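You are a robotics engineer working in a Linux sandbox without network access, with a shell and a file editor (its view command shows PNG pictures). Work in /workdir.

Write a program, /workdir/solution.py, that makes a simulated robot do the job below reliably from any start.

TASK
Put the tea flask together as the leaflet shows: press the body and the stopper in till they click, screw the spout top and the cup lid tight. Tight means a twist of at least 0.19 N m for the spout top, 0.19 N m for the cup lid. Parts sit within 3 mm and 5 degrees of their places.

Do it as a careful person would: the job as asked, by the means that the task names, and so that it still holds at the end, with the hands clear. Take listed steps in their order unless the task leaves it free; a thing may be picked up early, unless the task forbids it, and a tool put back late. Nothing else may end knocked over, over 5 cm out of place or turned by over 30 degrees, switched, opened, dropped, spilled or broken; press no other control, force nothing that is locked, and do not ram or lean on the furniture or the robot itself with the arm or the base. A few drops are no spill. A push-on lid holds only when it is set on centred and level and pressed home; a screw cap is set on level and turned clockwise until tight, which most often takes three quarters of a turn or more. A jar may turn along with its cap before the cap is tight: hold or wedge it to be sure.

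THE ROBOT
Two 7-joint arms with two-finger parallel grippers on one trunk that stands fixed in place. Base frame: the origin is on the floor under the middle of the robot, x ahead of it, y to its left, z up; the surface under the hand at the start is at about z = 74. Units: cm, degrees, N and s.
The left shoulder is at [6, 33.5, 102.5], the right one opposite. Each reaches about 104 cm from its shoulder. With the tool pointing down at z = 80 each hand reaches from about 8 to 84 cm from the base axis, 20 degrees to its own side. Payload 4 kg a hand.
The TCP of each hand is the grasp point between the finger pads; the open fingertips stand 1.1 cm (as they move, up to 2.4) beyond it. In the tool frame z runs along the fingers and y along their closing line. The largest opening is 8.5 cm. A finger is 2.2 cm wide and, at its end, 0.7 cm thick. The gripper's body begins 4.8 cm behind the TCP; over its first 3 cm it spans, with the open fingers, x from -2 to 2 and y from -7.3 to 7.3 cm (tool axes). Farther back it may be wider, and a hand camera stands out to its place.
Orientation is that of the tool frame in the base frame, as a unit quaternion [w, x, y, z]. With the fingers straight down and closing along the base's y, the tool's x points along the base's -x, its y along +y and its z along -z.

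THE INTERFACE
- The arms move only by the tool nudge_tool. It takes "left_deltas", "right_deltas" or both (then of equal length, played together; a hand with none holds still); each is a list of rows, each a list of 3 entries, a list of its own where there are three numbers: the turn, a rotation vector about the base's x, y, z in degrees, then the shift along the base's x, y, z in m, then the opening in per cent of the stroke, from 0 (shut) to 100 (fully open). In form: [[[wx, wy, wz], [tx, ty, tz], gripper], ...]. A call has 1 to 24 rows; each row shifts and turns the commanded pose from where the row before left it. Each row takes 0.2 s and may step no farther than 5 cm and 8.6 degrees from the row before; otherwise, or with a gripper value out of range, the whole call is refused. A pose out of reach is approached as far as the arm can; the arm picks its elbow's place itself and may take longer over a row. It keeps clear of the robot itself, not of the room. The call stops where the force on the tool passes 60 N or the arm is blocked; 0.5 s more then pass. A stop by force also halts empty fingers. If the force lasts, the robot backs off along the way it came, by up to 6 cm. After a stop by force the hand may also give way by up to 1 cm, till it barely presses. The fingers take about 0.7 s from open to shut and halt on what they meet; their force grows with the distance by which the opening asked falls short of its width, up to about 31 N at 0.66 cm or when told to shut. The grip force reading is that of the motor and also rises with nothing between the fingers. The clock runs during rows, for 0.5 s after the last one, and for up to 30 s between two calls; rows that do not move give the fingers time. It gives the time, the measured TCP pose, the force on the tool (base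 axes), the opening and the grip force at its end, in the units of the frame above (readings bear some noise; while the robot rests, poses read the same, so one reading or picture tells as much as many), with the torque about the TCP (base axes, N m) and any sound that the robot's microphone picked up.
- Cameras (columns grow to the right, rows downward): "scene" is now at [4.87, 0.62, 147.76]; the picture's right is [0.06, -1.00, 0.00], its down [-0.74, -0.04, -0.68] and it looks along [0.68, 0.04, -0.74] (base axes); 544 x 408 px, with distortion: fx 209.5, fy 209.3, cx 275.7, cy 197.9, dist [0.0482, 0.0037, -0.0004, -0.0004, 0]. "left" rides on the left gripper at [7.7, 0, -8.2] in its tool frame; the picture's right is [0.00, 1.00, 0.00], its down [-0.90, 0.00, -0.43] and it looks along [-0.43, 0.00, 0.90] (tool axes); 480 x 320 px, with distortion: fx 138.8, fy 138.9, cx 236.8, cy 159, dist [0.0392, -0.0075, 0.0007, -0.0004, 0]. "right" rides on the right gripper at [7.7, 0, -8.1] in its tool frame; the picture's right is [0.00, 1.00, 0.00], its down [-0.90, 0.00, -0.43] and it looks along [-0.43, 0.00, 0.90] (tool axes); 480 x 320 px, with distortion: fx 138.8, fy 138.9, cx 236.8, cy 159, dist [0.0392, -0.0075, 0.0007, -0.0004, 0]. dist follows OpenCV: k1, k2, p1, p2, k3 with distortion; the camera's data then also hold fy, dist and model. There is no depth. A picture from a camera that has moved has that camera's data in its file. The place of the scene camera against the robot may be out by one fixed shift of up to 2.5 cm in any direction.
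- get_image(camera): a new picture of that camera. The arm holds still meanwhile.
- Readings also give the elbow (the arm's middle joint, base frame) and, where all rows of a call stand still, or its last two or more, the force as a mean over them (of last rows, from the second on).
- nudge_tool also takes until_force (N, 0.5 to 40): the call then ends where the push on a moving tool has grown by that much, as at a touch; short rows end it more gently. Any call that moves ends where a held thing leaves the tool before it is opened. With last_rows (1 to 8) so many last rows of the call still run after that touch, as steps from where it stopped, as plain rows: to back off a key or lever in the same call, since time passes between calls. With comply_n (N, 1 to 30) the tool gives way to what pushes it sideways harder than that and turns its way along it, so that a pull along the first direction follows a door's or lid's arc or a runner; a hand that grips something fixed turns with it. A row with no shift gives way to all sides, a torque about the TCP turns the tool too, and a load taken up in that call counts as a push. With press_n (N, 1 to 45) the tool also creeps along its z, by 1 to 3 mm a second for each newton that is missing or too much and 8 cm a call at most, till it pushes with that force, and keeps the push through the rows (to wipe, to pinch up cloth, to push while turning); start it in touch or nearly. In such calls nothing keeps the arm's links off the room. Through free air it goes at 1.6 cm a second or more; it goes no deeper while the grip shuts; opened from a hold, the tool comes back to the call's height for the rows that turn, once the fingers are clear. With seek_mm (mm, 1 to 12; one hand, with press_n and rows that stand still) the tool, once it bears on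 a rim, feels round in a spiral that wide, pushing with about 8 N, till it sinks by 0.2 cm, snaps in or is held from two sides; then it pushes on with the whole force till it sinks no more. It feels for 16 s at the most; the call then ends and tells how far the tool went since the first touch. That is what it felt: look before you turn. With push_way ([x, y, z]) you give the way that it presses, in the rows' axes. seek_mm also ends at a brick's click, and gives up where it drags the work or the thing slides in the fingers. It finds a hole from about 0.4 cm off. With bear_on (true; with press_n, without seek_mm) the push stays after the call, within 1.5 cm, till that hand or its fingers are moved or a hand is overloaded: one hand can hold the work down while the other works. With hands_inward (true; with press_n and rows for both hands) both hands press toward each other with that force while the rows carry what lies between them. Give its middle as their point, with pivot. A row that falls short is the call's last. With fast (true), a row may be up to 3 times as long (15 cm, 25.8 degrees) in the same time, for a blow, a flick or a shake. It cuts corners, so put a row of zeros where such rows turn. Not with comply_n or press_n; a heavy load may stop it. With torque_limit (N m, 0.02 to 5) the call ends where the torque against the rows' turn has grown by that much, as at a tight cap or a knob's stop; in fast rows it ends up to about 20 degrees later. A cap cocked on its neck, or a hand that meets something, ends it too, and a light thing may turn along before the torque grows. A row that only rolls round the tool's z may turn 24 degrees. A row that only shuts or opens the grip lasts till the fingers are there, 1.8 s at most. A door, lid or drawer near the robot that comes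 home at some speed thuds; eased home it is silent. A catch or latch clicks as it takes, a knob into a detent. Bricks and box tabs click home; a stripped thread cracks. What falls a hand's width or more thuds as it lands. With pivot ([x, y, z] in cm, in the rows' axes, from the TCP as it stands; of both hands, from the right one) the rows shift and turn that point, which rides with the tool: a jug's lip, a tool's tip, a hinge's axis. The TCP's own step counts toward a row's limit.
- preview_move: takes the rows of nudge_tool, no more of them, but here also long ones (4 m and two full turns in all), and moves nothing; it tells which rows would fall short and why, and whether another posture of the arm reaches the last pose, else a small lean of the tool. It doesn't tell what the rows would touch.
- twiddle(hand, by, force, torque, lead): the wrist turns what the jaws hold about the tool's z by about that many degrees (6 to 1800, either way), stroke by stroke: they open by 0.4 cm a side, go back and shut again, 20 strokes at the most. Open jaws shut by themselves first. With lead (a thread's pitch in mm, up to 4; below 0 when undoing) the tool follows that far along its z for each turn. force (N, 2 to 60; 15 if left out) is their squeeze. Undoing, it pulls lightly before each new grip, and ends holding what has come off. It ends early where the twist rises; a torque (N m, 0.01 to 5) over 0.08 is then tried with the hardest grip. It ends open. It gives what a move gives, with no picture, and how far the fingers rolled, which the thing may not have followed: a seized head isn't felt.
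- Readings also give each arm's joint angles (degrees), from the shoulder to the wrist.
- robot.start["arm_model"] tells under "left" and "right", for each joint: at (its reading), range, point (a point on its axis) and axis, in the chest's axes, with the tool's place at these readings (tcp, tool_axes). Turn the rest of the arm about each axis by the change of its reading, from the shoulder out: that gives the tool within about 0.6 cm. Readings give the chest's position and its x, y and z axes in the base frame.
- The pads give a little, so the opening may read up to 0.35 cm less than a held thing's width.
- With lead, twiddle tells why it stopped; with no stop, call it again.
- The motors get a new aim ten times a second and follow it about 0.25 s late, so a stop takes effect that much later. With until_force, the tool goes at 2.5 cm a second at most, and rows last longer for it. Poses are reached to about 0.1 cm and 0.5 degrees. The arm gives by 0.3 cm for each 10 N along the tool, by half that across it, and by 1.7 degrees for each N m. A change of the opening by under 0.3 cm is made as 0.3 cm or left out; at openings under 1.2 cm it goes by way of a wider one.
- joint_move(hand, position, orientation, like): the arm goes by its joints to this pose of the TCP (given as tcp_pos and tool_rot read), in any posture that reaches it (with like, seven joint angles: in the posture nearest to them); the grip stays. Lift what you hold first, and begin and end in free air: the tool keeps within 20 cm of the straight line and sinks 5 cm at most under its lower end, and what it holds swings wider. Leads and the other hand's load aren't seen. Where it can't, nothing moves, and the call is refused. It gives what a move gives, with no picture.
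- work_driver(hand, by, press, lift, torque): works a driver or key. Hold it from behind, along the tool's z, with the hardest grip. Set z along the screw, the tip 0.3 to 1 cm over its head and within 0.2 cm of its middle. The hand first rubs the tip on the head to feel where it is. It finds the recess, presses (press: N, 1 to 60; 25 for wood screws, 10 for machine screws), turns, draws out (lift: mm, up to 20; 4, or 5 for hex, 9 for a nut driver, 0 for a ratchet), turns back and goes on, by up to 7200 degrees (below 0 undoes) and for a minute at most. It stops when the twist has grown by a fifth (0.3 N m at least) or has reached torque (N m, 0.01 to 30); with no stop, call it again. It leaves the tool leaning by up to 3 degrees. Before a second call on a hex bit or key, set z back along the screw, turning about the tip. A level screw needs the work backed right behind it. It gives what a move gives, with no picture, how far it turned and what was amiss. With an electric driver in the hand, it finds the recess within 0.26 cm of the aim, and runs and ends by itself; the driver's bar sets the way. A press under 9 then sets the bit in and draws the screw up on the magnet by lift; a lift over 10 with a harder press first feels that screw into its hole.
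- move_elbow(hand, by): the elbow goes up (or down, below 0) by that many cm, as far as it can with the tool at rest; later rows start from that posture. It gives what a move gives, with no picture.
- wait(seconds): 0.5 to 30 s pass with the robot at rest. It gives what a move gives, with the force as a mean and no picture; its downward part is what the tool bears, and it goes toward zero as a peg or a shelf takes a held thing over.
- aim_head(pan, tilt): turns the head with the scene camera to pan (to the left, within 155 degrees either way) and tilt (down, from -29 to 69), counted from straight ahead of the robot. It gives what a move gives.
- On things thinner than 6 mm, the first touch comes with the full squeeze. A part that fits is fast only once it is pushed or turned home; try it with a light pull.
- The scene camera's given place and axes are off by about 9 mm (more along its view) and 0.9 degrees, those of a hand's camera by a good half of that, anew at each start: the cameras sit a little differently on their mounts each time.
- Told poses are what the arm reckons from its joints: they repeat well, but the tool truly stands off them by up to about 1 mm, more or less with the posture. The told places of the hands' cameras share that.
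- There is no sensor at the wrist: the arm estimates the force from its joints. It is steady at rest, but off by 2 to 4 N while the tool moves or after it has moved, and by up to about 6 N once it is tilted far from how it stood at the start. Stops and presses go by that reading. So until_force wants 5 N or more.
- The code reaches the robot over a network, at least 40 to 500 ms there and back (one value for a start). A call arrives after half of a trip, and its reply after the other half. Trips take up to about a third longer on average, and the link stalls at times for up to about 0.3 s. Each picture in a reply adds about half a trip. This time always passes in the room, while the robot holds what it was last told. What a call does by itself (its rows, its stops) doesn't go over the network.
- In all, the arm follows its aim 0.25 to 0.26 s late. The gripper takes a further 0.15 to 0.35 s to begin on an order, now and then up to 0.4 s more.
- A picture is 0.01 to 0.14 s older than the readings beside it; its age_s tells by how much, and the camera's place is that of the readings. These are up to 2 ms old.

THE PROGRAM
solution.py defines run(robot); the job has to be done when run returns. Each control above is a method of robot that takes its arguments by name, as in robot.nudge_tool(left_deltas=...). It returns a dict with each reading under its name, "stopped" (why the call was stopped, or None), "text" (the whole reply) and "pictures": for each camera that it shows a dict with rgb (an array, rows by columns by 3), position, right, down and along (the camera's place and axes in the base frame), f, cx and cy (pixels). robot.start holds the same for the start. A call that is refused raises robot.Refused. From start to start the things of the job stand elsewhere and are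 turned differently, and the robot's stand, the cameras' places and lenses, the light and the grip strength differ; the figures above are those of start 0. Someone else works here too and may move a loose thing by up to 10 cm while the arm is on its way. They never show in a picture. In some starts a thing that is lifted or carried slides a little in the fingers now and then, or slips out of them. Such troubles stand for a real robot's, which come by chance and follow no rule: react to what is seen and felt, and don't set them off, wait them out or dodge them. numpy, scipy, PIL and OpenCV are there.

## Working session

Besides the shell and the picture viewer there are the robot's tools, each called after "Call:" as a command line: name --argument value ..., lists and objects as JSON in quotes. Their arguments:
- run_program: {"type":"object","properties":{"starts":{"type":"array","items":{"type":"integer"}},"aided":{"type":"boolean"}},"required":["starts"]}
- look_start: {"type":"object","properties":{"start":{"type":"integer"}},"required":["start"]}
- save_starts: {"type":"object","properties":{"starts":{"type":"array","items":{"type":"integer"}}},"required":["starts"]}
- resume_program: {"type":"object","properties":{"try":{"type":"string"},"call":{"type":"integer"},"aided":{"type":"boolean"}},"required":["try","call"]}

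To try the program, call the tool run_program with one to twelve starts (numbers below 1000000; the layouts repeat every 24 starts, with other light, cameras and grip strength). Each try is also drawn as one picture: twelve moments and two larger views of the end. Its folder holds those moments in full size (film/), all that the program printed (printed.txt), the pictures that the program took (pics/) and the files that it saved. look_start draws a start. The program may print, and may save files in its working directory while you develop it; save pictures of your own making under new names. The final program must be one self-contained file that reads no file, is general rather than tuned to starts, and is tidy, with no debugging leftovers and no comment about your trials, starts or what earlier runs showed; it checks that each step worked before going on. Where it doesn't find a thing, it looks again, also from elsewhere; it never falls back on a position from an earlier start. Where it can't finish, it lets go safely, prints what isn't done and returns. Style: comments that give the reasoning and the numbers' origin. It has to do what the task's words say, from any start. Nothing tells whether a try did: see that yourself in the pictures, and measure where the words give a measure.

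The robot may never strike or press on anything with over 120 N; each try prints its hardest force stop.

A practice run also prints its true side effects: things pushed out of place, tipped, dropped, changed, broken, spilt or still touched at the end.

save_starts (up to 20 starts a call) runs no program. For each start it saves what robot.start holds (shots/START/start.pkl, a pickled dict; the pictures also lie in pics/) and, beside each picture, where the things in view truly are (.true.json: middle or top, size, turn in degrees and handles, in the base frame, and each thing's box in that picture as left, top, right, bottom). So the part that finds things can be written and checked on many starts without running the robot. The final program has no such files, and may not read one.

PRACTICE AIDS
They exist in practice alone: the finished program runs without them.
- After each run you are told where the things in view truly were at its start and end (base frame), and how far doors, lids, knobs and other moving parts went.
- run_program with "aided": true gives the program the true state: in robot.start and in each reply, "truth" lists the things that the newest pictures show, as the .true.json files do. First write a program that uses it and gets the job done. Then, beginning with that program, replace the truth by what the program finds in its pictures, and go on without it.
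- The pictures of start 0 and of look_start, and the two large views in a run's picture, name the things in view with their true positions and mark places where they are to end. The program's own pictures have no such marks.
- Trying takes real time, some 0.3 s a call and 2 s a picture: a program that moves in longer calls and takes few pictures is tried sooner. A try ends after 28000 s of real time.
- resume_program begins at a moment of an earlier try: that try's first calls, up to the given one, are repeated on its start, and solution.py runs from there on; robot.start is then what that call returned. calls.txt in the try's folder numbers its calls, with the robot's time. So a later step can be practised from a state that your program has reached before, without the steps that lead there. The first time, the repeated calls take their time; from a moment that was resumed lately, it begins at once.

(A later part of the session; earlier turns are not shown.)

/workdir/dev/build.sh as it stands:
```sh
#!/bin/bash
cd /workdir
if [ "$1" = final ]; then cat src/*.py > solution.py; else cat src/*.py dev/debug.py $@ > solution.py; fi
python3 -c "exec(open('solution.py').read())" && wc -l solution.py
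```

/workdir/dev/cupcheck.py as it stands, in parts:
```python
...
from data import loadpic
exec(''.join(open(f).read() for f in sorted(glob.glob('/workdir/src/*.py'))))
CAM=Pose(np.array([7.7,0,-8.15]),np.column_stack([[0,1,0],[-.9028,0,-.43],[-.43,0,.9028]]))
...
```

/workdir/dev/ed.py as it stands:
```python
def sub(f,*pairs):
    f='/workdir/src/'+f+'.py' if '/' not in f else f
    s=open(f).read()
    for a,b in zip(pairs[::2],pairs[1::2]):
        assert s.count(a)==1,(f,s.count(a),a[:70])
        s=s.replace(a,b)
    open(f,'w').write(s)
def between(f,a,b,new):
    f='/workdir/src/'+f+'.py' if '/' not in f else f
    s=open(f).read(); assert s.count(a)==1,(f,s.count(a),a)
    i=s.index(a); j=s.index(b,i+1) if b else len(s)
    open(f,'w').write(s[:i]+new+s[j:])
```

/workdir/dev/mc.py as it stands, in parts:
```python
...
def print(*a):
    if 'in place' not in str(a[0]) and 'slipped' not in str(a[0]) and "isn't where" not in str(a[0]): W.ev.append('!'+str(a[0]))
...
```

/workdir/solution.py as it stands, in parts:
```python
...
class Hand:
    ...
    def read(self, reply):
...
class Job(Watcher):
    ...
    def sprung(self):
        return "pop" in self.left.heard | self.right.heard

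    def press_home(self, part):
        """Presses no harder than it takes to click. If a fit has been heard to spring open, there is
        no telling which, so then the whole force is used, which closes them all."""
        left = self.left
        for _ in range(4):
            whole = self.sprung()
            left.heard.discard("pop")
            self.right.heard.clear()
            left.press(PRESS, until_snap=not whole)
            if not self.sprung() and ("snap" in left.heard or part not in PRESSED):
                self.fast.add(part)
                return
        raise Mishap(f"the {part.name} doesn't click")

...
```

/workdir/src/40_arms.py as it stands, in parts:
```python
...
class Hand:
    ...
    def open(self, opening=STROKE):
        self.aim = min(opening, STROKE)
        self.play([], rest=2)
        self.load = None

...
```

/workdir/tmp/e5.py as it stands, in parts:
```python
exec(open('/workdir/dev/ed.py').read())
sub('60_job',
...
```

Call:
run_program --starts '[43,37,35,4100,4101,4104]' --aided true

```text
start 43: the program ran to its end; ended at 1076 s after 415 calls; force stops 0; side effects: none; picture: runs/048_start43/film.png
truly, at the start (base frame, cm): flask boot middle [52.7, 16.7, 74.8], turned 58.0 degrees; cork sleeve middle [66.2, 2.0, 76.4], turned 69.0 degrees; carry ring middle [54.2, 7.2, 74.4], turned 175.0 degrees; tea basket middle [55.9, -6.0, 77.0], turned 113.0 degrees; strainer lid middle [47.2, -12.8, 75.0], turned -28.0 degrees; flask body middle [70.4, 18.7, 76.6], turned 55.0 degrees; spout top middle [84.0, 21.8, 76.8], turned 63.0 degrees; stopper middle [62.6, -17.6, 75.0], turned -30.0 degrees; cup lid middle [65.3, -10.5, 76.4], turned 10.0 degrees
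truly, at the end (base frame, cm): flask boot middle [42.8, -4.8, 74.8], turned 20.0 degrees; cork sleeve middle [42.8, -4.8, 78.0], turned 63.0 degrees; carry ring middle [41.3, -4.7, 84.6], turned 178.0 degrees; flask body middle [42.8, -4.8, 80.6], turned -101.0 degrees; spout top middle [42.8, -4.8, 87.9], turned 76.0 degrees; stopper middle [42.8, -4.8, 90.9], turned -143.0 degrees; cup lid middle [42.8, -4.8, 90.3], turned 49.0 degrees
131 the stopper slipped out of the fingers
175 the spout top isn't where it was
540   press ['20 snap'] top [ 1.  2. 20.] lat 1.4 [ 0.   -0.09 -0.13]
550 the strainer lid seems to have been moved
911   press ['21 snap'] top [ 2.  1. 21.] lat 0.9 [-0.01 -0.02 -0.12]
1054   press [] top [-1.  3. 33.] lat 2.4 [ 0.11 -0.11 -0.03]
1061   lift [75.3, 81.1, 91.4] pops 0
1076 the flask is together
cpu 83 pics 107 calls 415

start 37: the program ran to its end; ended at 880 s after 391 calls; force stops 0; side effects: none; picture: runs/048_start37/film.png
truly, at the start (base frame, cm): flask boot middle [59.6, -11.3, 74.8], turned 121.0 degrees; cork sleeve middle [56.5, 2.3, 76.4], turned -115.0 degrees; carry ring middle [46.8, 15.5, 74.4], turned -161.0 degrees; tea basket middle [42.5, 1.9, 77.0], turned -71.0 degrees; strainer lid middle [72.2, 7.7, 75.0], turned -78.0 degrees; flask body middle [71.3, 29.4, 76.6], turned -9.0 degrees; spout top middle [64.7, 19.4, 76.8], turned 160.0 degrees; stopper middle [62.2, -36.0, 75.0], turned -180.0 degrees; cup lid middle [71.1, -22.7, 76.4], turned -171.0 degrees
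truly, at the end (base frame, cm): flask boot middle [43.0, -5.3, 74.8], turned 128.0 degrees; cork sleeve middle [43.0, -5.3, 78.0], turned -86.0 degrees; carry ring middle [41.5, -4.8, 84.6], turned 162.0 degrees; flask body middle [43.0, -5.3, 80.6], turned -147.0 degrees; spout top middle [43.0, -5.3, 87.9], turned 167.0 degrees; stopper middle [43.0, -5.3, 90.9], turned -112.0 degrees; cup lid middle [43.0, -5.3, 90.3], turned -134.0 degrees
402   press ['20 snap'] top [-1. -3. 20.] lat 2.7 [-0.04  0.06 -0.42]
730   press ['24 snap'] top [-1.  1. 24.] lat 3.1 [ 0.03 -0.05 -0.12]
860   press [] top [-2.  0. 34.] lat 2.4 [ 0.07 -0.04 -0.01]
866   lift [75.3, 81.2, 91.4] pops 0
879 the flask is together
cpu 54 pics 89 calls 391

start 35: the program ran to its end; ended at 957 s after 380 calls; force stops 0; side effects: none; picture: runs/048_start35/film.png
truly, at the start (base frame, cm): flask boot middle [51.5, -3.0, 74.8], turned 42.0 degrees; cork sleeve middle [50.8, 19.9, 76.4], turned -174.0 degrees; carry ring middle [74.1, 6.3, 74.4], turned 67.0 degrees; tea basket middle [61.4, 6.1, 77.0], turned 153.0 degrees; strainer lid middle [66.8, -32.8, 75.0], turned -161.0 degrees; flask body middle [72.5, 26.1, 76.6], turned -165.0 degrees; spout top middle [64.0, -4.3, 76.8], turned 135.0 degrees; stopper middle [64.0, -15.9, 75.0], turned -9.0 degrees; cup lid middle [72.2, -9.5, 76.4], turned 177.0 degrees; leaflet middle [92.4, -1.3, 87.3], turned -90.0 degrees
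truly, at the end (base frame, cm): flask boot middle [43.0, -5.3, 74.8], turned 25.0 degrees; cork sleeve middle [43.0, -5.3, 78.0], turned -167.0 degrees; carry ring middle [44.4, -5.2, 84.6], turned 3.0 degrees; flask body middle [43.0, -5.3, 80.6], turned -88.0 degrees; spout top middle [43.0, -5.3, 87.9], turned 159.0 degrees; stopper middle [43.0, -5.3, 90.9], turned 38.0 degrees; cup lid middle [43.0, -5.3, 90.3], turned -131.0 degrees
441   press ['19 snap'] top [ 0.  0. 19.] lat 2.1 [ 0.05 -0.02 -0.14]
796   press ['21 snap'] top [ 1.  2. 21.] lat 2.2 [ 0.01  0.03 -0.11]
935   press [] top [-1.  2. 34.] lat 1.8 [-0.08  0.03  0.01]
943   lift [75.4, 81.2, 91.4] pops 0
957 the flask is together
cpu 54 pics 87 calls 380

start 4100: the program ran to its end; ended at 817 s after 375 calls; force stops 0; side effects: none; picture: runs/048_start4100/film.png
truly, at the start (base frame, cm): flask boot middle [60.3, -8.7, 74.8], turned 91.0 degrees; cork sleeve middle [68.8, 14.3, 76.4], turned 28.0 degrees; carry ring middle [56.3, 24.5, 74.4], turned -5.0 degrees; tea basket middle [52.4, -22.0, 77.0], turned 159.0 degrees; strainer lid middle [40.9, 2.8, 75.0], turned 129.0 degrees; flask body middle [70.3, 31.4, 76.6], turned -85.0 degrees; spout top middle [56.4, -0.3, 76.8], turned -77.0 degrees; stopper middle [59.8, -27.8, 75.0], turned -63.0 degrees; cup lid middle [73.9, -8.6, 76.4], turned -48.0 degrees
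truly, at the end (base frame, cm): flask boot middle [43.8, -5.8, 74.8], turned 43.0 degrees; cork sleeve middle [43.7, -5.8, 78.0], turned 41.0 degrees; carry ring middle [45.3, -5.9, 84.6], turned -2.0 degrees; flask body middle [43.8, -5.8, 80.6], turned -101.0 degrees; spout top middle [43.8, -5.8, 87.9], turned -64.0 degrees; stopper middle [43.8, -5.8, 90.9], turned -38.0 degrees; cup lid middle [43.8, -5.8, 90.3], turned -3.0 degrees
359   press ['20 snap'] top [-1.  1. 20.] lat 2.1 [ 0.04  0.04 -0.16]
669   press ['22 snap'] top [ 2.  2. 22.] lat 1.4 [ 0.   -0.02 -0.11]
797   press [] top [-2.  1. 33.] lat 1.8 [ 0.06 -0.05 -0.05]
804   lift [75.3, 81.1, 91.4] pops 0
817 the flask is together
cpu 55 pics 90 calls 375

start 4101: the program ran to its end; ended at 893 s after 384 calls; force stops 0; side effects: none; picture: runs/048_start4101/film.png
truly, at the start (base frame, cm): flask boot middle [61.7, -16.6, 74.8], turned 167.0 degrees; cork sleeve middle [49.6, -2.4, 76.4], turned -106.0 degrees; carry ring middle [57.3, 26.3, 74.4], turned 104.0 degrees; tea basket middle [70.0, -18.3, 77.0], turned -68.0 degrees; strainer lid middle [62.1, -29.3, 75.0], turned 99.0 degrees; flask body middle [63.8, 4.6, 76.6], turned 156.0 degrees; spout top middle [34.3, -19.5, 76.8], turned -177.0 degrees; stopper middle [49.7, -20.5, 75.0], turned 82.0 degrees; cup lid middle [61.7, -6.9, 76.4], turned 114.0 degrees
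truly, at the end (base frame, cm): flask boot middle [43.1, -5.3, 74.8], turned 139.0 degrees; cork sleeve middle [43.1, -5.4, 78.0], turned -75.0 degrees; carry ring middle [41.6, -4.9, 84.6], turned 160.0 degrees; flask body middle [43.1, -5.3, 80.6], turned -36.0 degrees; spout top middle [43.1, -5.3, 87.9], turned -83.0 degrees; stopper middle [43.1, -5.3, 90.9], turned 69.0 degrees; cup lid middle [43.1, -5.3, 90.3], turned 149.0 degrees
402   press ['18 snap'] top [ 0. -0. 18.] lat 1.8 [ 0.06 -0.03 -0.68]
736   press ['19 snap'] top [-1.  1. 19.] lat 1.8 [ 0.06  0.03 -0.14]
872   press [] top [-1.  0. 33.] lat 1.9 [-0.08  0.   -0.05]
879   lift [75.4, 81.2, 91.5] pops 0
893 the flask is together
cpu 53 pics 87 calls 384

start 4104: the program ran to its end; ended at 918 s after 396 calls; force stops 0; side effects: none; picture: runs/048_start4104/film.png
truly, at the start (base frame, cm): flask boot middle [60.9, 18.6, 74.8], turned 133.0 degrees; cork sleeve middle [70.4, 35.5, 76.4], turned -98.0 degrees; carry ring middle [57.8, -7.0, 74.4], turned 99.0 degrees; tea basket middle [74.3, 4.9, 77.0], turned 33.0 degrees; strainer lid middle [77.6, -30.8, 75.0], turned -120.0 degrees; flask body middle [85.2, 19.8, 76.6], turned -137.0 degrees; spout top middle [71.1, 14.8, 76.8], turned -123.0 degrees; stopper middle [79.1, -14.0, 75.0], turned 16.0 degrees; cup lid middle [70.0, -12.5, 76.4], turned 89.0 degrees
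truly, at the end (base frame, cm): flask boot middle [43.2, -5.4, 74.8], turned 114.0 degrees; cork sleeve middle [43.2, -5.4, 78.0], turned -110.0 degrees; carry ring middle [41.7, -4.9, 84.6], turned 160.0 degrees; flask body middle [43.1, -5.4, 80.6], turned -79.0 degrees; spout top middle [43.1, -5.4, 87.9], turned -114.0 degrees; stopper middle [43.1, -5.4, 90.9], turned 67.0 degrees; cup lid middle [43.1, -5.4, 90.3], turned 136.0 degrees
452   press ['21 snap'] top [-0.  0. 21.] lat 2.0 [ 0.06 -0.06 -0.57]
770   press ['24 snap'] top [ 0.  0. 24.] lat 1.5 [-0.04 -0.01 -0.13]
898   press [] top [-0.  0. 35.] lat 2.1 [ 0.12 -0.09 -0.07]
905   lift [75.3, 81.2, 91.4] pops 0
918 the flask is together
cpu 55 pics 91 calls 396
```

```bash
cd /workdir; python3 - <<'EOF'
import pickle
D=pickle.load(open('runs/048_start4100/pics.pkl','rb')); last=None
for d in D[30:]:
    v=d['truth']['boot']['centre']
    if v!=last: print(d['n'],d['call'],d['cam'],v,end='; '); last=v
EOF
echo; grep -v 'locate\|      fit\|      like' runs/048_start4100/log.txt | awk '$1>795' | cut -c1-130 | sed 's/  */ /g' | tail -22
```

```text
31 89 scene [60.3, -8.7, 74.8]; 36 115 right [43.6, -5.7, 74.8]; 45 167 right [43.7, -5.7, 74.8]; 82 322 right [43.7, -5.8, 74.8]; 88 366 right [43.8, -5.8, 74.8]; 89 369 right [43.8, -5.8, 75.3]; 90 375 scene [43.8, -5.8, 74.8]; 
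 797.3 c364 . nudge l 9 [43.88, -5.81, 95.06] F [0.1, 0.2, 1.5] w 0.0 q [46, 36, 0, 74, 0, 70, -45] 
 797.3 c364 PRINT press [] top [-2. 1. 33.] lat 1.8 [ 0.06 -0.05 -0.05]
 799.1 c365 . nudge l 6 [43.83, -5.78, 101.1] F [-0.5, 0.2, 0.2] w 0.0 q [46, 34, 0, 67, 0, 80, -45] 
 799.1 c365 LOSE cup lid [43.88 -5.76 74. ] [43.8 -5.8 90.3]
 799.1 c366 pic 88 right call 366
 799.1 c366 onflask [ 0.01 -0.07 0.01] 0.2 [87.9, 92.7] 0
 799.1 c366 record flask [43.88 -5.76 74. ] 0 0.2 err[0.08 0.04 0. ] tilt0
 799.1 c366 PRINT the cup lid is in place
 801.9 c367 . nudge r 2 [43.75, -6.51, 82.35] F [-1.1, -0.5, -0.9] w 5.08 q [-21, 78, -18, 109, 106, -72, 1] 
 803.9 c368 . nudge r 7 [43.75, -6.53, 82.84] F [-0.6, -0.8, -2.9] w 5.08 q [-21, 77, -18, 110, 106, -72, 0] 
 803.9 c369 pic 89 right call 369
 803.9 c369 PRINT lift [75.3, 81.1, 91.4] pops 0
 805.6 c370 . nudge r 4 [43.72, -6.53, 82.44] F [-0.2, -1.0, -2.0] w 5.08 q [-21, 77, -18, 109, 106, -72, 1] 
 810.4 c371 . nudge l 21 [22.54, 38.99, 90.97] F [-0.7, 1.7, 0.5] w 0.0 q [-1, 18, 12, 124, 3, 68, 12] 
 812.0 c372 . nudge r 2 [43.73, -6.48, 82.46] F [-1.6, -2.1, -0.3] w 8.52 q [-21, 77, -18, 109, 106, -72, 1] 
 814.0 c373 . nudge r 7 [43.74, -14.54, 82.4] F [-0.9, -0.6, 0.7] w 8.52 q [-28, 76, -13, 106, 115, -78, -4] 
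 816.8 c374 . nudge r 11 [42.96, -25.68, 107.99] F [-0.8, -3.6, -1.4] w 8.52 q [-42, 42, -14, 107, 122, -100, -32] 
 816.8 c375 pic 90 scene call 375
 816.8 c375 PRINT the flask is together
```

```bash
cd /workdir; cat > tmp/e6.py <<'EOF'
exec(open('/workdir/dev/ed.py').read())
sub('60_job',
'''            whole = self.sprung()
''','''            whole = self.sprung()
            if whole:
                print("a push fit has sprung open, and is pressed again")
''')
import glob
fs=sorted(glob.glob('/workdir/src/*.py'))
for f in fs:
    s=open(f).read().strip('\n')+'\n'+('\n\n' if f!=fs[-1] else '')
    open(f,'w').write(s)
EOF
python3 tmp/e6.py; dev/build.sh final; awk 'length>110' solution.py; python3 -m pyflakes solution.py 2>&1 | head; cp solution.py tmp/solution_e.py; rm -rf tmp/src_e; cp -r src tmp/src_e; grep -n 'open(\|pickle\|truth' solution.py | grep -v '\.open('
```

```text
2068 solution.py
python3.13: No module named pyflakes
905:    def open(self, opening=STROKE):
```

Call:
run_program --starts '[4020,4021,4022,4023,4024,4025,4026,4027,4028,4029,4030,4031]'

```text
start 4020: the program ran to its end; ended at 912 s after 361 calls; force stops 0; side effects: none; picture: runs/049_start4020/film.png
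truly, at the start (base frame, cm): flask boot middle [69.7, 7.5, 74.8], turned 98.0 degrees; cork sleeve middle [79.7, 15.9, 76.4], turned -137.0 degrees; carry ring middle [61.1, -1.9, 74.4], turned -6.0 degrees; tea basket middle [48.0, -16.1, 77.0], turned -132.0 degrees; strainer lid middle [69.4, 17.2, 75.0], turned 134.0 degrees; flask body middle [92.0, 36.7, 76.6], turned 12.0 degrees; spout top middle [76.2, -14.0, 76.8], turned 92.0 degrees; stopper middle [57.1, 11.2, 75.0], turned -21.0 degrees; cup lid middle [65.6, -10.5, 76.4], turned 108.0 degrees
truly, at the end (base frame, cm): flask boot middle [43.1, -5.2, 74.8], turned 68.0 degrees; cork sleeve middle [43.1, -5.2, 78.0], turned -130.0 degrees; carry ring middle [44.6, -5.0, 84.6], turned 5.0 degrees; flask body middle [43.1, -5.2, 80.6], turned 11.0 degrees; spout top middle [43.1, -5.2, 87.9], turned 127.0 degrees; stopper middle [43.1, -5.2, 90.9], turned 1.0 degrees; cup lid middle [43.1, -5.2, 90.3], turned 153.0 degrees
the boot is in place
the body is in place
the cork sleeve is in place
the carry ring is in place
the tea basket is in place
the strainer lid is in place
the spout top is in place
the stopper is in place
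the cup lid is in place
the flask is together

start 4021: the program ran to its end; ended at 840 s after 361 calls; force stops 0; side effects: none; picture: runs/049_start4021/film.png
truly, at the start (base frame, cm): flask boot middle [59.6, -11.3, 74.8], turned 121.0 degrees; cork sleeve middle [56.5, 2.3, 76.4], turned -115.0 degrees; carry ring middle [46.8, 15.5, 74.4], turned -161.0 degrees; tea basket middle [42.5, 1.9, 77.0], turned -71.0 degrees; strainer lid middle [72.2, 7.7, 75.0], turned -78.0 degrees; flask body middle [71.3, 29.4, 76.6], turned -9.0 degrees; spout top middle [64.7, 19.4, 76.8], turned 160.0 degrees; stopper middle [62.2, -36.0, 75.0], turned -180.0 degrees; cup lid middle [71.1, -22.7, 76.4], turned -171.0 degrees
truly, at the end (base frame, cm): flask boot middle [43.0, -5.1, 74.8], turned 122.0 degrees; cork sleeve middle [42.9, -5.1, 78.0], turned -96.0 degrees; carry ring middle [41.5, -4.7, 84.6], turned 164.0 degrees; flask body middle [43.0, -5.1, 80.6], turned -125.0 degrees; spout top middle [43.0, -5.1, 87.9], turned 158.0 degrees; stopper middle [43.0, -5.1, 90.9], turned -116.0 degrees; cup lid middle [43.0, -5.1, 90.3], turned -116.0 degrees
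the boot is in place
the body is in place
the cork sleeve is in place
the carry ring is in place
the tea basket is in place
the strainer lid is in place
the spout top is in place
the stopper is in place
the cup lid is in place
the flask is together

start 4022: the program ran to its end; ended at 864 s after 365 calls; force stops 0; side effects: none; picture: runs/049_start4022/film.png
truly, at the start (base frame, cm): flask boot middle [70.1, -7.9, 74.8], turned -164.0 degrees; cork sleeve middle [58.3, 4.0, 76.4], turned 136.0 degrees; carry ring middle [60.8, 28.4, 74.4], turned -128.0 degrees; tea basket middle [43.2, -20.3, 77.0], turned -173.0 degrees; strainer lid middle [60.2, -17.8, 75.0], turned 42.0 degrees; flask body middle [44.7, -1.3, 76.6], turned -98.0 degrees; spout top middle [57.5, -6.2, 76.8], turned 172.0 degrees; stopper middle [53.1, -20.4, 75.0], turned -102.0 degrees; cup lid middle [61.5, -27.3, 76.4], turned -143.0 degrees
truly, at the end (base frame, cm): flask boot middle [43.0, -5.1, 74.8], turned -156.0 degrees; cork sleeve middle [43.0, -5.0, 78.0], turned 179.0 degrees; carry ring middle [41.4, -5.1, 84.6], turned -176.0 degrees; flask body middle [43.0, -5.1, 80.6], turned -88.0 degrees; spout top middle [43.0, -5.1, 87.9], turned -179.0 degrees; stopper middle [43.0, -5.1, 90.9], turned -52.0 degrees; cup lid middle [43.0, -5.1, 90.3], turned -84.0 degrees
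the boot is in place
the body is in place
the cork sleeve is in place
the carry ring is in place
the tea basket is in place
the strainer lid is in place
the spout top is in place
the stopper is in place
the cup lid isn't where it was
the cup lid is in place
the flask is together

start 4023: the program ran to its end; ended at 915 s after 396 calls; force stops 0; side effects: none; picture: runs/049_start4023/film.png
truly, at the start (base frame, cm): flask boot middle [74.8, -24.8, 74.8], turned -86.0 degrees; cork sleeve middle [81.1, 12.6, 76.4], turned 170.0 degrees; carry ring middle [51.2, 27.8, 74.4], turned 169.0 degrees; tea basket middle [57.2, -2.2, 77.0], turned -10.0 degrees; strainer lid middle [66.2, -18.8, 75.0], turned -173.0 degrees; flask body middle [68.4, 16.4, 76.6], turned -154.0 degrees; spout top middle [76.6, -2.7, 76.8], turned -152.0 degrees; stopper middle [65.9, 2.8, 75.0], turned -91.0 degrees; cup lid middle [50.4, -24.5, 76.4], turned 71.0 degrees
truly, at the end (base frame, cm): flask boot middle [42.8, -5.1, 74.8], turned -25.0 degrees; cork sleeve middle [42.8, -5.2, 78.0], turned -152.0 degrees; carry ring middle [41.3, -5.1, 84.6], turned 177.0 degrees; flask body middle [42.8, -5.1, 80.6], turned -102.0 degrees; spout top middle [42.8, -5.1, 87.9], turned -84.0 degrees; stopper middle [42.8, -5.1, 90.9], turned -64.0 degrees; cup lid middle [42.8, -5.1, 90.3], turned 144.0 degrees
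the boot slipped out of the fingers
the body slipped out of the fingers
the boot is in place
the body is in place
the cork sleeve is in place
the carry ring is in place
the tea basket is in place
the strainer lid is in place
the spout top is in place
the stopper is in place
the cup lid is in place
the flask is together

start 4024: the program ran to its end; ended at 931 s after 411 calls; force stops 0; side effects: none; picture: runs/049_start4024/film.png
truly, at the start (base frame, cm): flask boot middle [65.1, -6.4, 74.8], turned 60.0 degrees; cork sleeve middle [71.4, 3.6, 76.4], turned -10.0 degrees; carry ring middle [47.4, -2.9, 74.4], turned -150.0 degrees; tea basket middle [63.6, 11.1, 77.0], turned 29.0 degrees; strainer lid middle [58.8, -21.4, 75.0], turned -92.0 degrees; flask body middle [82.1, 5.3, 76.6], turned 60.0 degrees; spout top middle [70.3, -27.8, 76.8], turned -86.0 degrees; stopper middle [83.1, -33.9, 75.0], turned 118.0 degrees; cup lid middle [77.4, -17.4, 76.4], turned -147.0 degrees
truly, at the end (base frame, cm): flask boot middle [43.5, -6.1, 74.8], turned 70.0 degrees; cork sleeve middle [43.5, -6.2, 78.0], turned 57.0 degrees; carry ring middle [42.0, -6.5, 84.6], turned -169.0 degrees; flask body middle [43.5, -6.1, 80.6], turned -79.0 degrees; spout top middle [43.5, -6.1, 87.9], turned -16.0 degrees; stopper middle [43.5, -6.1, 90.9], turned 143.0 degrees; cup lid middle [43.5, -6.1, 90.3], turned -97.0 degrees
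the boot is in place
the body is in place
the cork sleeve is in place
the carry ring is in place
the tea basket is in place
the strainer lid is in place
the spout top is in place
the stopper is in place
the cup lid is in place
the flask is together

start 4025: the program ran to its end; ended at 887 s after 365 calls; force stops 0; side effects: none; picture: runs/049_start4025/film.png
truly, at the start (base frame, cm): flask boot middle [66.4, -20.5, 74.8], turned 70.0 degrees; cork sleeve middle [71.5, 2.9, 76.4], turned 156.0 degrees; carry ring middle [54.4, 6.9, 74.4], turned -106.0 degrees; tea basket middle [58.7, -9.9, 77.0], turned -130.0 degrees; strainer lid middle [46.7, -22.9, 75.0], turned -53.0 degrees; flask body middle [54.1, 30.2, 76.6], turned 18.0 degrees; spout top middle [69.8, -10.8, 76.8], turned 66.0 degrees; stopper middle [75.4, -21.1, 75.0], turned 75.0 degrees; cup lid middle [74.3, -32.8, 76.4], turned -177.0 degrees
truly, at the end (base frame, cm): flask boot middle [43.1, -4.9, 74.8], turned 92.0 degrees; cork sleeve middle [43.1, -4.9, 78.0], turned 179.0 degrees; carry ring middle [44.6, -5.2, 84.6], turned -14.0 degrees; flask body middle [43.1, -4.9, 80.6], turned -103.0 degrees; spout top middle [43.1, -4.9, 87.9], turned 64.0 degrees; stopper middle [43.1, -4.9, 90.9], turned 73.0 degrees; cup lid middle [43.1, -4.9, 90.3], turned -103.0 degrees
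the boot is in place
the body is in place
the cork sleeve is in place
the carry ring is in place
the tea basket is in place
the strainer lid is in place
the spout top is in place
the stopper is in place
the cup lid is in place
the flask is together

start 4026: the program ran to its end; ended at 760 s after 342 calls; force stops 0; side effects: none; picture: runs/049_start4026/film.png
truly, at the start (base frame, cm): flask boot middle [71.9, -1.0, 74.8], turned 33.0 degrees; cork sleeve middle [59.4, 17.2, 76.4], turned -167.0 degrees; carry ring middle [70.6, 16.4, 74.4], turned -91.0 degrees; tea basket middle [63.2, -2.3, 77.0], turned -116.0 degrees; strainer lid middle [46.0, 16.1, 75.0], turned 36.0 degrees; flask body middle [69.6, 29.2, 76.6], turned -75.0 degrees; spout top middle [52.1, -12.7, 76.8], turned -90.0 degrees; stopper middle [70.5, -32.4, 75.0], turned -179.0 degrees; cup lid middle [62.7, -17.1, 76.4], turned -69.0 degrees
truly, at the end (base frame, cm): flask boot middle [43.1, -5.2, 74.8], turned 87.0 degrees; cork sleeve middle [43.1, -5.3, 78.0], turned -143.0 degrees; carry ring middle [44.7, -5.6, 84.6], turned -12.0 degrees; flask body middle [43.1, -5.2, 80.6], turned -102.0 degrees; spout top middle [43.1, -5.2, 87.9], turned -65.0 degrees; stopper middle [43.1, -5.2, 90.9], turned -165.0 degrees; cup lid middle [43.1, -5.2, 90.3], turned -7.0 degrees
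the boot is in place
the body is in place
the cork sleeve is in place
the carry ring is in place
the tea basket is in place
the strainer lid is in place
the spout top is in place
the stopper is in place
the cup lid is in place
the flask is together

start 4027: the program ran to its end; ended at 859 s after 345 calls; force stops 0; side effects: none; picture: runs/049_start4027/film.png
truly, at the start (base frame, cm): flask boot middle [52.7, 16.7, 74.8], turned 58.0 degrees; cork sleeve middle [66.2, 2.0, 76.4], turned 69.0 degrees; carry ring middle [54.2, 7.2, 74.4], turned 175.0 degrees; tea basket middle [55.9, -6.0, 77.0], turned 113.0 degrees; strainer lid middle [47.2, -12.8, 75.0], turned -28.0 degrees; flask body middle [70.4, 18.7, 76.6], turned 55.0 degrees; spout top middle [84.0, 21.8, 76.8], turned 63.0 degrees; stopper middle [62.6, -17.6, 75.0], turned -30.0 degrees; cup lid middle [65.3, -10.5, 76.4], turned 10.0 degrees
truly, at the end (base frame, cm): flask boot middle [42.9, -5.1, 74.8], turned 19.0 degrees; cork sleeve middle [42.9, -5.1, 78.0], turned 85.0 degrees; carry ring middle [41.3, -5.0, 84.6], turned 177.0 degrees; flask body middle [42.9, -5.1, 80.6], turned -101.0 degrees; spout top middle [42.9, -5.1, 87.9], turned 98.0 degrees; stopper middle [42.9, -5.1, 90.9], turned -86.0 degrees; cup lid middle [42.9, -5.1, 90.3], turned 64.0 degrees
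the boot is in place
the body is in place
the cork sleeve is in place
the carry ring is in place
the tea basket is in place
the strainer lid is in place
the spout top is in place
the stopper is in place
the cup lid is in place
the flask is together

start 4028: the program ran to its end; ended at 1051 s after 411 calls; force stops 0; side effects: none; picture: runs/049_start4028/film.png
truly, at the start (base frame, cm): flask boot middle [60.3, -8.7, 74.8], turned 91.0 degrees; cork sleeve middle [68.8, 14.3, 76.4], turned 28.0 degrees; carry ring middle [56.3, 24.5, 74.4], turned -5.0 degrees; tea basket middle [52.4, -22.0, 77.0], turned 159.0 degrees; strainer lid middle [40.9, 2.8, 75.0], turned 129.0 degrees; flask body middle [70.3, 31.4, 76.6], turned -85.0 degrees; spout top middle [56.4, -0.3, 76.8], turned -77.0 degrees; stopper middle [59.8, -27.8, 75.0], turned -63.0 degrees; cup lid middle [73.9, -8.6, 76.4], turned -48.0 degrees
truly, at the end (base frame, cm): flask boot middle [43.0, -4.8, 74.8], turned 42.0 degrees; cork sleeve middle [43.0, -4.8, 78.0], turned 41.0 degrees; carry ring middle [44.5, -4.5, 84.6], turned 8.0 degrees; flask body middle [43.0, -4.8, 80.6], turned -104.0 degrees; spout top middle [43.0, -4.8, 87.9], turned -61.0 degrees; stopper middle [43.0, -4.8, 90.9], turned 28.0 degrees; cup lid middle [43.0, -4.8, 90.3], turned -3.0 degrees
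the stopper slipped out of the fingers
the strainer lid slipped out of the fingers
the boot is in place
the body is in place
the cork sleeve is in place
the carry ring is in place
the tea basket is in place
the strainer lid is in place
the spout top is in place
the stopper is in place
the cup lid is in place
the flask is together

start 4029: the program ran to its end; ended at 886 s after 345 calls; force stops 0; side effects: none; picture: runs/049_start4029/film.png
truly, at the start (base frame, cm): flask boot middle [61.7, -16.6, 74.8], turned 167.0 degrees; cork sleeve middle [49.6, -2.4, 76.4], turned -106.0 degrees; carry ring middle [57.3, 26.3, 74.4], turned 104.0 degrees; tea basket middle [70.0, -18.4, 77.0], turned -68.0 degrees; strainer lid middle [62.1, -29.4, 75.0], turned 99.0 degrees; flask body middle [63.8, 4.6, 76.6], turned 156.0 degrees; spout top middle [34.3, -19.5, 76.8], turned -177.0 degrees; stopper middle [49.7, -20.5, 75.0], turned 82.0 degrees; cup lid middle [61.7, -6.9, 76.4], turned 114.0 degrees
truly, at the end (base frame, cm): flask boot middle [43.0, -5.3, 74.8], turned 140.0 degrees; cork sleeve middle [43.0, -5.4, 78.0], turned -75.0 degrees; carry ring middle [41.6, -4.9, 84.6], turned 160.0 degrees; flask body middle [43.0, -5.3, 80.6], turned -34.0 degrees; spout top middle [43.0, -5.3, 87.9], turned -84.0 degrees; stopper middle [43.0, -5.3, 90.9], turned 149.0 degrees; cup lid middle [43.0, -5.3, 90.3], turned 149.0 degrees
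the boot is in place
the body is in place
the cork sleeve is in place
the carry ring is in place
the tea basket is in place
the strainer lid is in place
the spout top is in place
the stopper is in place
the cup lid is in place
the flask is together

start 4030: the program ran to its end; ended at 1078 s after 392 calls; force stops 0; side effects: none; picture: runs/049_start4030/film.png
truly, at the start (base frame, cm): flask boot middle [55.3, 1.2, 74.8], turned -14.0 degrees; cork sleeve middle [46.8, -15.0, 76.4], turned -112.0 degrees; carry ring middle [73.7, -15.1, 74.4], turned -10.0 degrees; tea basket middle [56.5, -24.9, 77.0], turned 31.0 degrees; strainer lid middle [55.9, -12.7, 75.0], turned 82.0 degrees; flask body middle [68.4, 14.4, 76.6], turned 106.0 degrees; spout top middle [64.6, -26.7, 76.8], turned -101.0 degrees; stopper middle [64.3, -42.1, 75.0], turned 13.0 degrees; cup lid middle [51.1, -49.1, 76.4], turned -95.0 degrees
truly, at the end (base frame, cm): flask boot middle [43.0, -5.0, 74.8], turned -12.0 degrees; cork sleeve middle [43.0, -5.0, 78.0], turned -60.0 degrees; carry ring middle [44.5, -4.6, 84.6], turned 11.0 degrees; flask body middle [43.0, -5.0, 80.6], turned -63.0 degrees; spout top middle [43.0, -5.0, 87.9], turned -21.0 degrees; stopper middle [43.0, -5.0, 90.9], turned 21.0 degrees; cup lid middle [43.0, -5.0, 90.3], turned 163.0 degrees
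the boot is in place
the body is in place
the cork sleeve is in place
the carry ring is in place
the tea basket is in place
the strainer lid is in place
the spout top is in place
the stopper is in place
the cup lid is in place
the flask is together

start 4031: the program ran to its end; ended at 978 s after 394 calls; force stops 0; side effects: none; picture: runs/049_start4031/film.png
truly, at the start (base frame, cm): flask boot middle [51.8, 3.1, 74.8], turned -88.0 degrees; cork sleeve middle [70.8, -2.8, 76.4], turned -85.0 degrees; carry ring middle [62.9, 9.9, 74.4], turned -177.0 degrees; tea basket middle [58.9, -6.4, 77.0], turned -126.0 degrees; strainer lid middle [77.5, -14.6, 75.0], turned -11.0 degrees; flask body middle [78.1, 15.5, 76.6], turned 180.0 degrees; spout top middle [67.6, -22.8, 76.8], turned -52.0 degrees; stopper middle [52.5, -9.8, 75.0], turned -8.0 degrees; cup lid middle [53.6, -22.7, 76.4], turned 11.0 degrees
truly, at the end (base frame, cm): flask boot middle [42.7, -5.1, 74.8], turned -115.0 degrees; cork sleeve middle [42.7, -5.1, 78.0], turned -25.0 degrees; carry ring middle [41.2, -5.0, 84.6], turned 177.0 degrees; flask body middle [42.7, -5.1, 80.6], turned -124.0 degrees; spout top middle [42.7, -5.1, 87.9], turned -4.0 degrees; stopper middle [42.7, -5.1, 90.9], turned -55.0 degrees; cup lid middle [42.7, -5.1, 90.3], turned 60.0 degrees
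the boot is in place
the body is in place
the cork sleeve is in place
the carry ring is in place
the tea basket slipped out of the fingers
the tea basket is in place
the strainer lid is in place
the spout top is in place
the stopper is in place
the cup lid is in place
the flask is together
```

```bash
cd /workdir; python3 - <<'EOF'
import glob,cv2,numpy as np
ims=[]
for r in sorted(glob.glob('runs/049_*')):
    fs=[f for f in sorted(glob.glob(r+'/pics/*.png'))]
    R=[f for f in fs if 'right' in f]
    # right-camera pictures of the last three parts: the one before them shows basket and lid in place
    f=R[-10]; im=cv2.imread(f)[40:250,150:330]; im=(255*(im/255)**0.75).astype(np.uint8)
    cv2.putText(im,r[-4:],(3,14),0,0.45,(0,255,255),1); ims.append(im)
cv2.imwrite('tmp/a.png',np.vstack([np.hstack(ims[:6]),np.hstack(ims[6:])]))
EOF
grep -l twiddle dev/exp*.py; grep -l 'breakaway\|undo' dev/exp*.py
```

```text
dev/exp5.py
dev/exp9.py
dev/exp9.py
```

View /workdir/tmp/a.png

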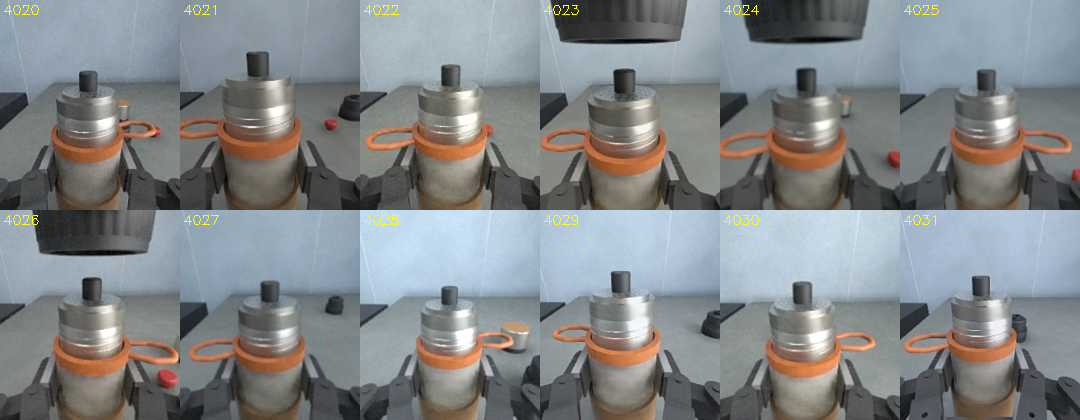

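```bash
cd /workdir; cat dev/exp9.py
```

```text
def run(robot):
    L,Rr=Hand(robot,'left'),Hand(robot,'right')
    Rr.aim=0
    def tr(tag):
        rep=robot.get_image(camera='right')
        print(tag,[(t['name'][:5],t['centre'],t['yaw'],t['tilt']) for t in rep.get('truth',[]) if t['name'] in('flask body','cup lid','spout top')])
    def say(r): print([l for l in r['text'].split('\n') if not l.startswith(('t:','right_','chest','head','left_elbow','left_tool','left_finger'))])
    L.aim=7
    goal=Pose(np.array([43.2,-5.0,92.15]),pointing(0))
    L.move(goal.shifted(8*UP)); L.move(goal,step=1); L.settle(goal); tr('before')
    L.close(5.45)
    r=robot.wait(seconds=1); print(r['left_ft_torque'],r['right_ft_torque'])
    def rot(a):
        r=L.call('nudge_tool',left_deltas=[[[0,0,a],[0,0,0],0]]+[[[0,0,0],[0,0,0],0]]*3)
        print(a,round(bearing(L.pose.R[:,0]),1),r['left_ft_torque'][2],r['right_ft_torque'][2],[l for l in r['text'].split('\n') if 'heard' in l])
    for k in range(10): rot(1.0)
    tr('undone')
    for k in range(22): rot(-1.0)
    tr('tight')
    for k in range(12): rot(-4.0)
    tr('over')
    L.open(6.4)
    say(L.call('twiddle',hand='left',by=-1000,force=25,torque=1.5,lead=-3.5)); tr('off')
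_H=Hand.__init__
def _i(s,robot,side):
    if 'left_tcp_pos' not in robot.start: robot.start.update(robot.wait(seconds=0.5))
    _H(s,robot,side)
Hand.__init__=_i
```

View /workdir/runs/049_start4031/film.png

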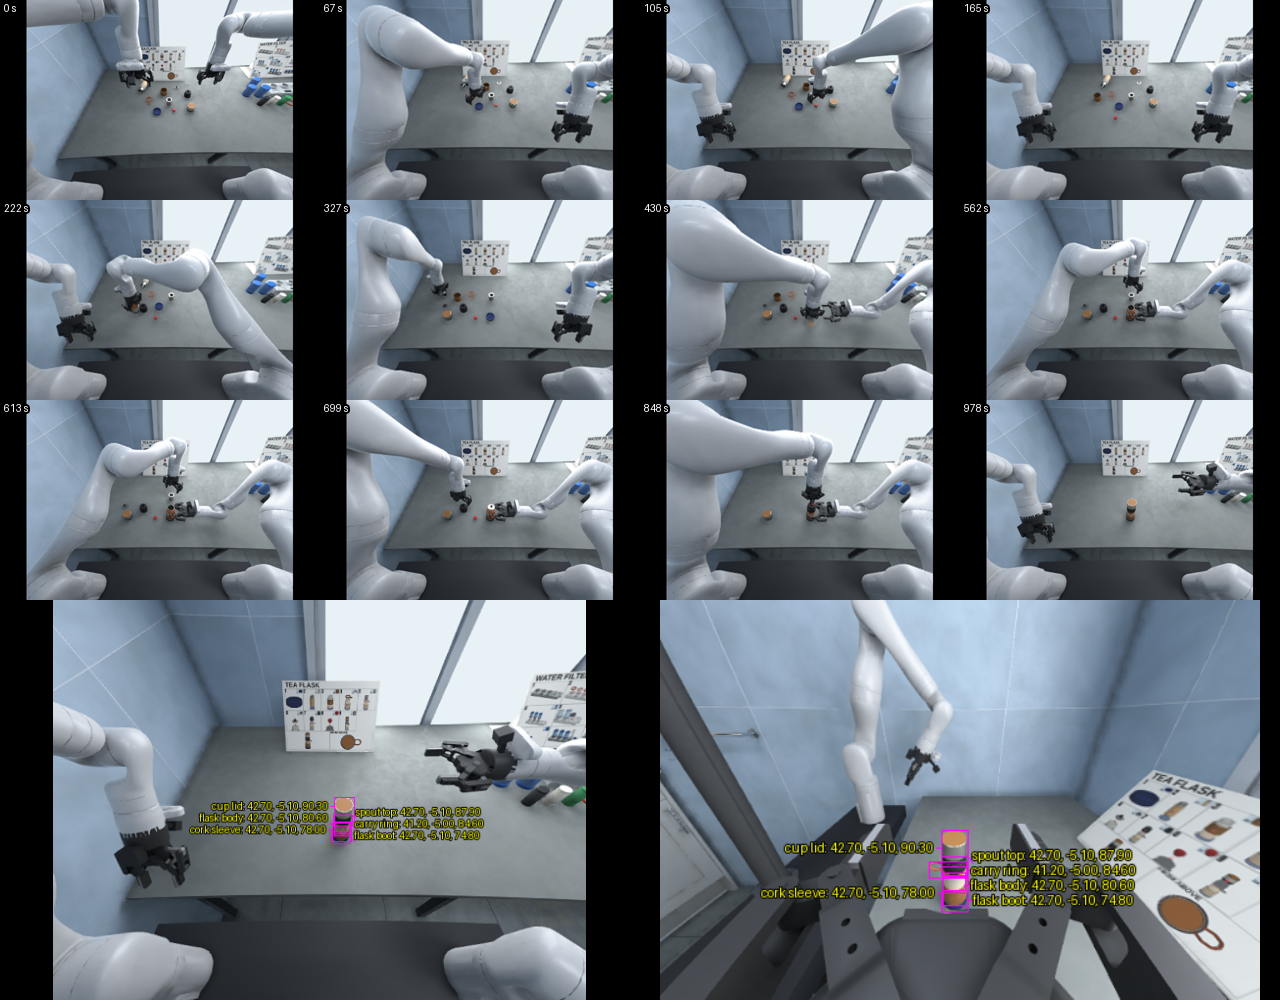

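```bash
cd /workdir && cmp solution.py tmp/solution_e.py && echo same && wc -l solution.py && cat dev/build.sh && cat dev/exp9.py && ls dev tmp/src_e
```

```text
same
2068 solution.py
#!/bin/bash
cd /workdir
if [ "$1" = final ]; then cat src/*.py > solution.py; else cat src/*.py dev/debug.py $@ > solution.py; fi
python3 -c "exec(open('solution.py').read())" && wc -l solution.py

def run(robot):
    L,Rr=Hand(robot,'left'),Hand(robot,'right')
    Rr.aim=0
    def tr(tag):
        rep=robot.get_image(camera='right')
        print(tag,[(t['name'][:5],t['centre'],t['yaw'],t['tilt']) for t in rep.get('truth',[]) if t['name'] in('flask body','cup lid','spout top')])
    def say(r): print([l for l in r['text'].split('\n') if not l.startswith(('t:','right_','chest','head','left_elbow','left_tool','left_finger'))])
    L.aim=7
    goal=Pose(np.array([43.2,-5.0,92.15]),pointing(0))
    L.move(goal.shifted(8*UP)); L.move(goal,step=1); L.settle(goal); tr('before')
    L.close(5.45)
    r=robot.wait(seconds=1); print(r['left_ft_torque'],r['right_ft_torque'])
    def rot(a):
        r=L.call('nudge_tool',left_deltas=[[[0,0,a],[0,0,0],0]]+[[[0,0,0],[0,0,0],0]]*3)
        print(a,round(bearing(L.pose.R[:,0]),1),r['left_ft_torque'][2],r['right_ft_torque'][2],[l for l in r['text'].split('\n') if 'heard' in l])
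    for k in range(10): rot(1.0)
    tr('undone')
    for k in range(22): rot(-1.0)
    tr('tight')
    for k in range(12): rot(-4.0)
    tr('over')
    L.open(6.4)
    say(L.call('twiddle',hand='left',by=-1000,force=25,torque=1.5,lead=-3.5)); tr('off')
_H=Hand.__init__
def _i(s,robot,side):
    if 'left_tcp_pos' not in robot.start: robot.start.update(robot.wait(seconds=0.5))
    _H(s,robot,side)
Hand.__init__=_i
dev:
brief.py
build.sh
cam.py
cup2.py
cupcheck.py
data.py
debug.py
ed.py
elbow.py
elbow2.py
exp10.py
exp11.py
exp12.py
exp13.py
exp14.py
exp15.py
exp16.py
exp17.py
exp18.py
exp19.py
exp3.py
exp4.py
exp5.py
exp6.py
exp7.py
exp8.py
exp9.py
exp_base.py
iddata.py
kin.py
lp.py
mc.py
mc.sh
mcv.py
mont.py
posture.py
replay.py
sheet.py
st.py
tiltcheck.py
vt.py

tmp/src_e:
10_head.py
20_parts.py
30_vision.py
40_arms.py
50_plan.py
60_job.py
```

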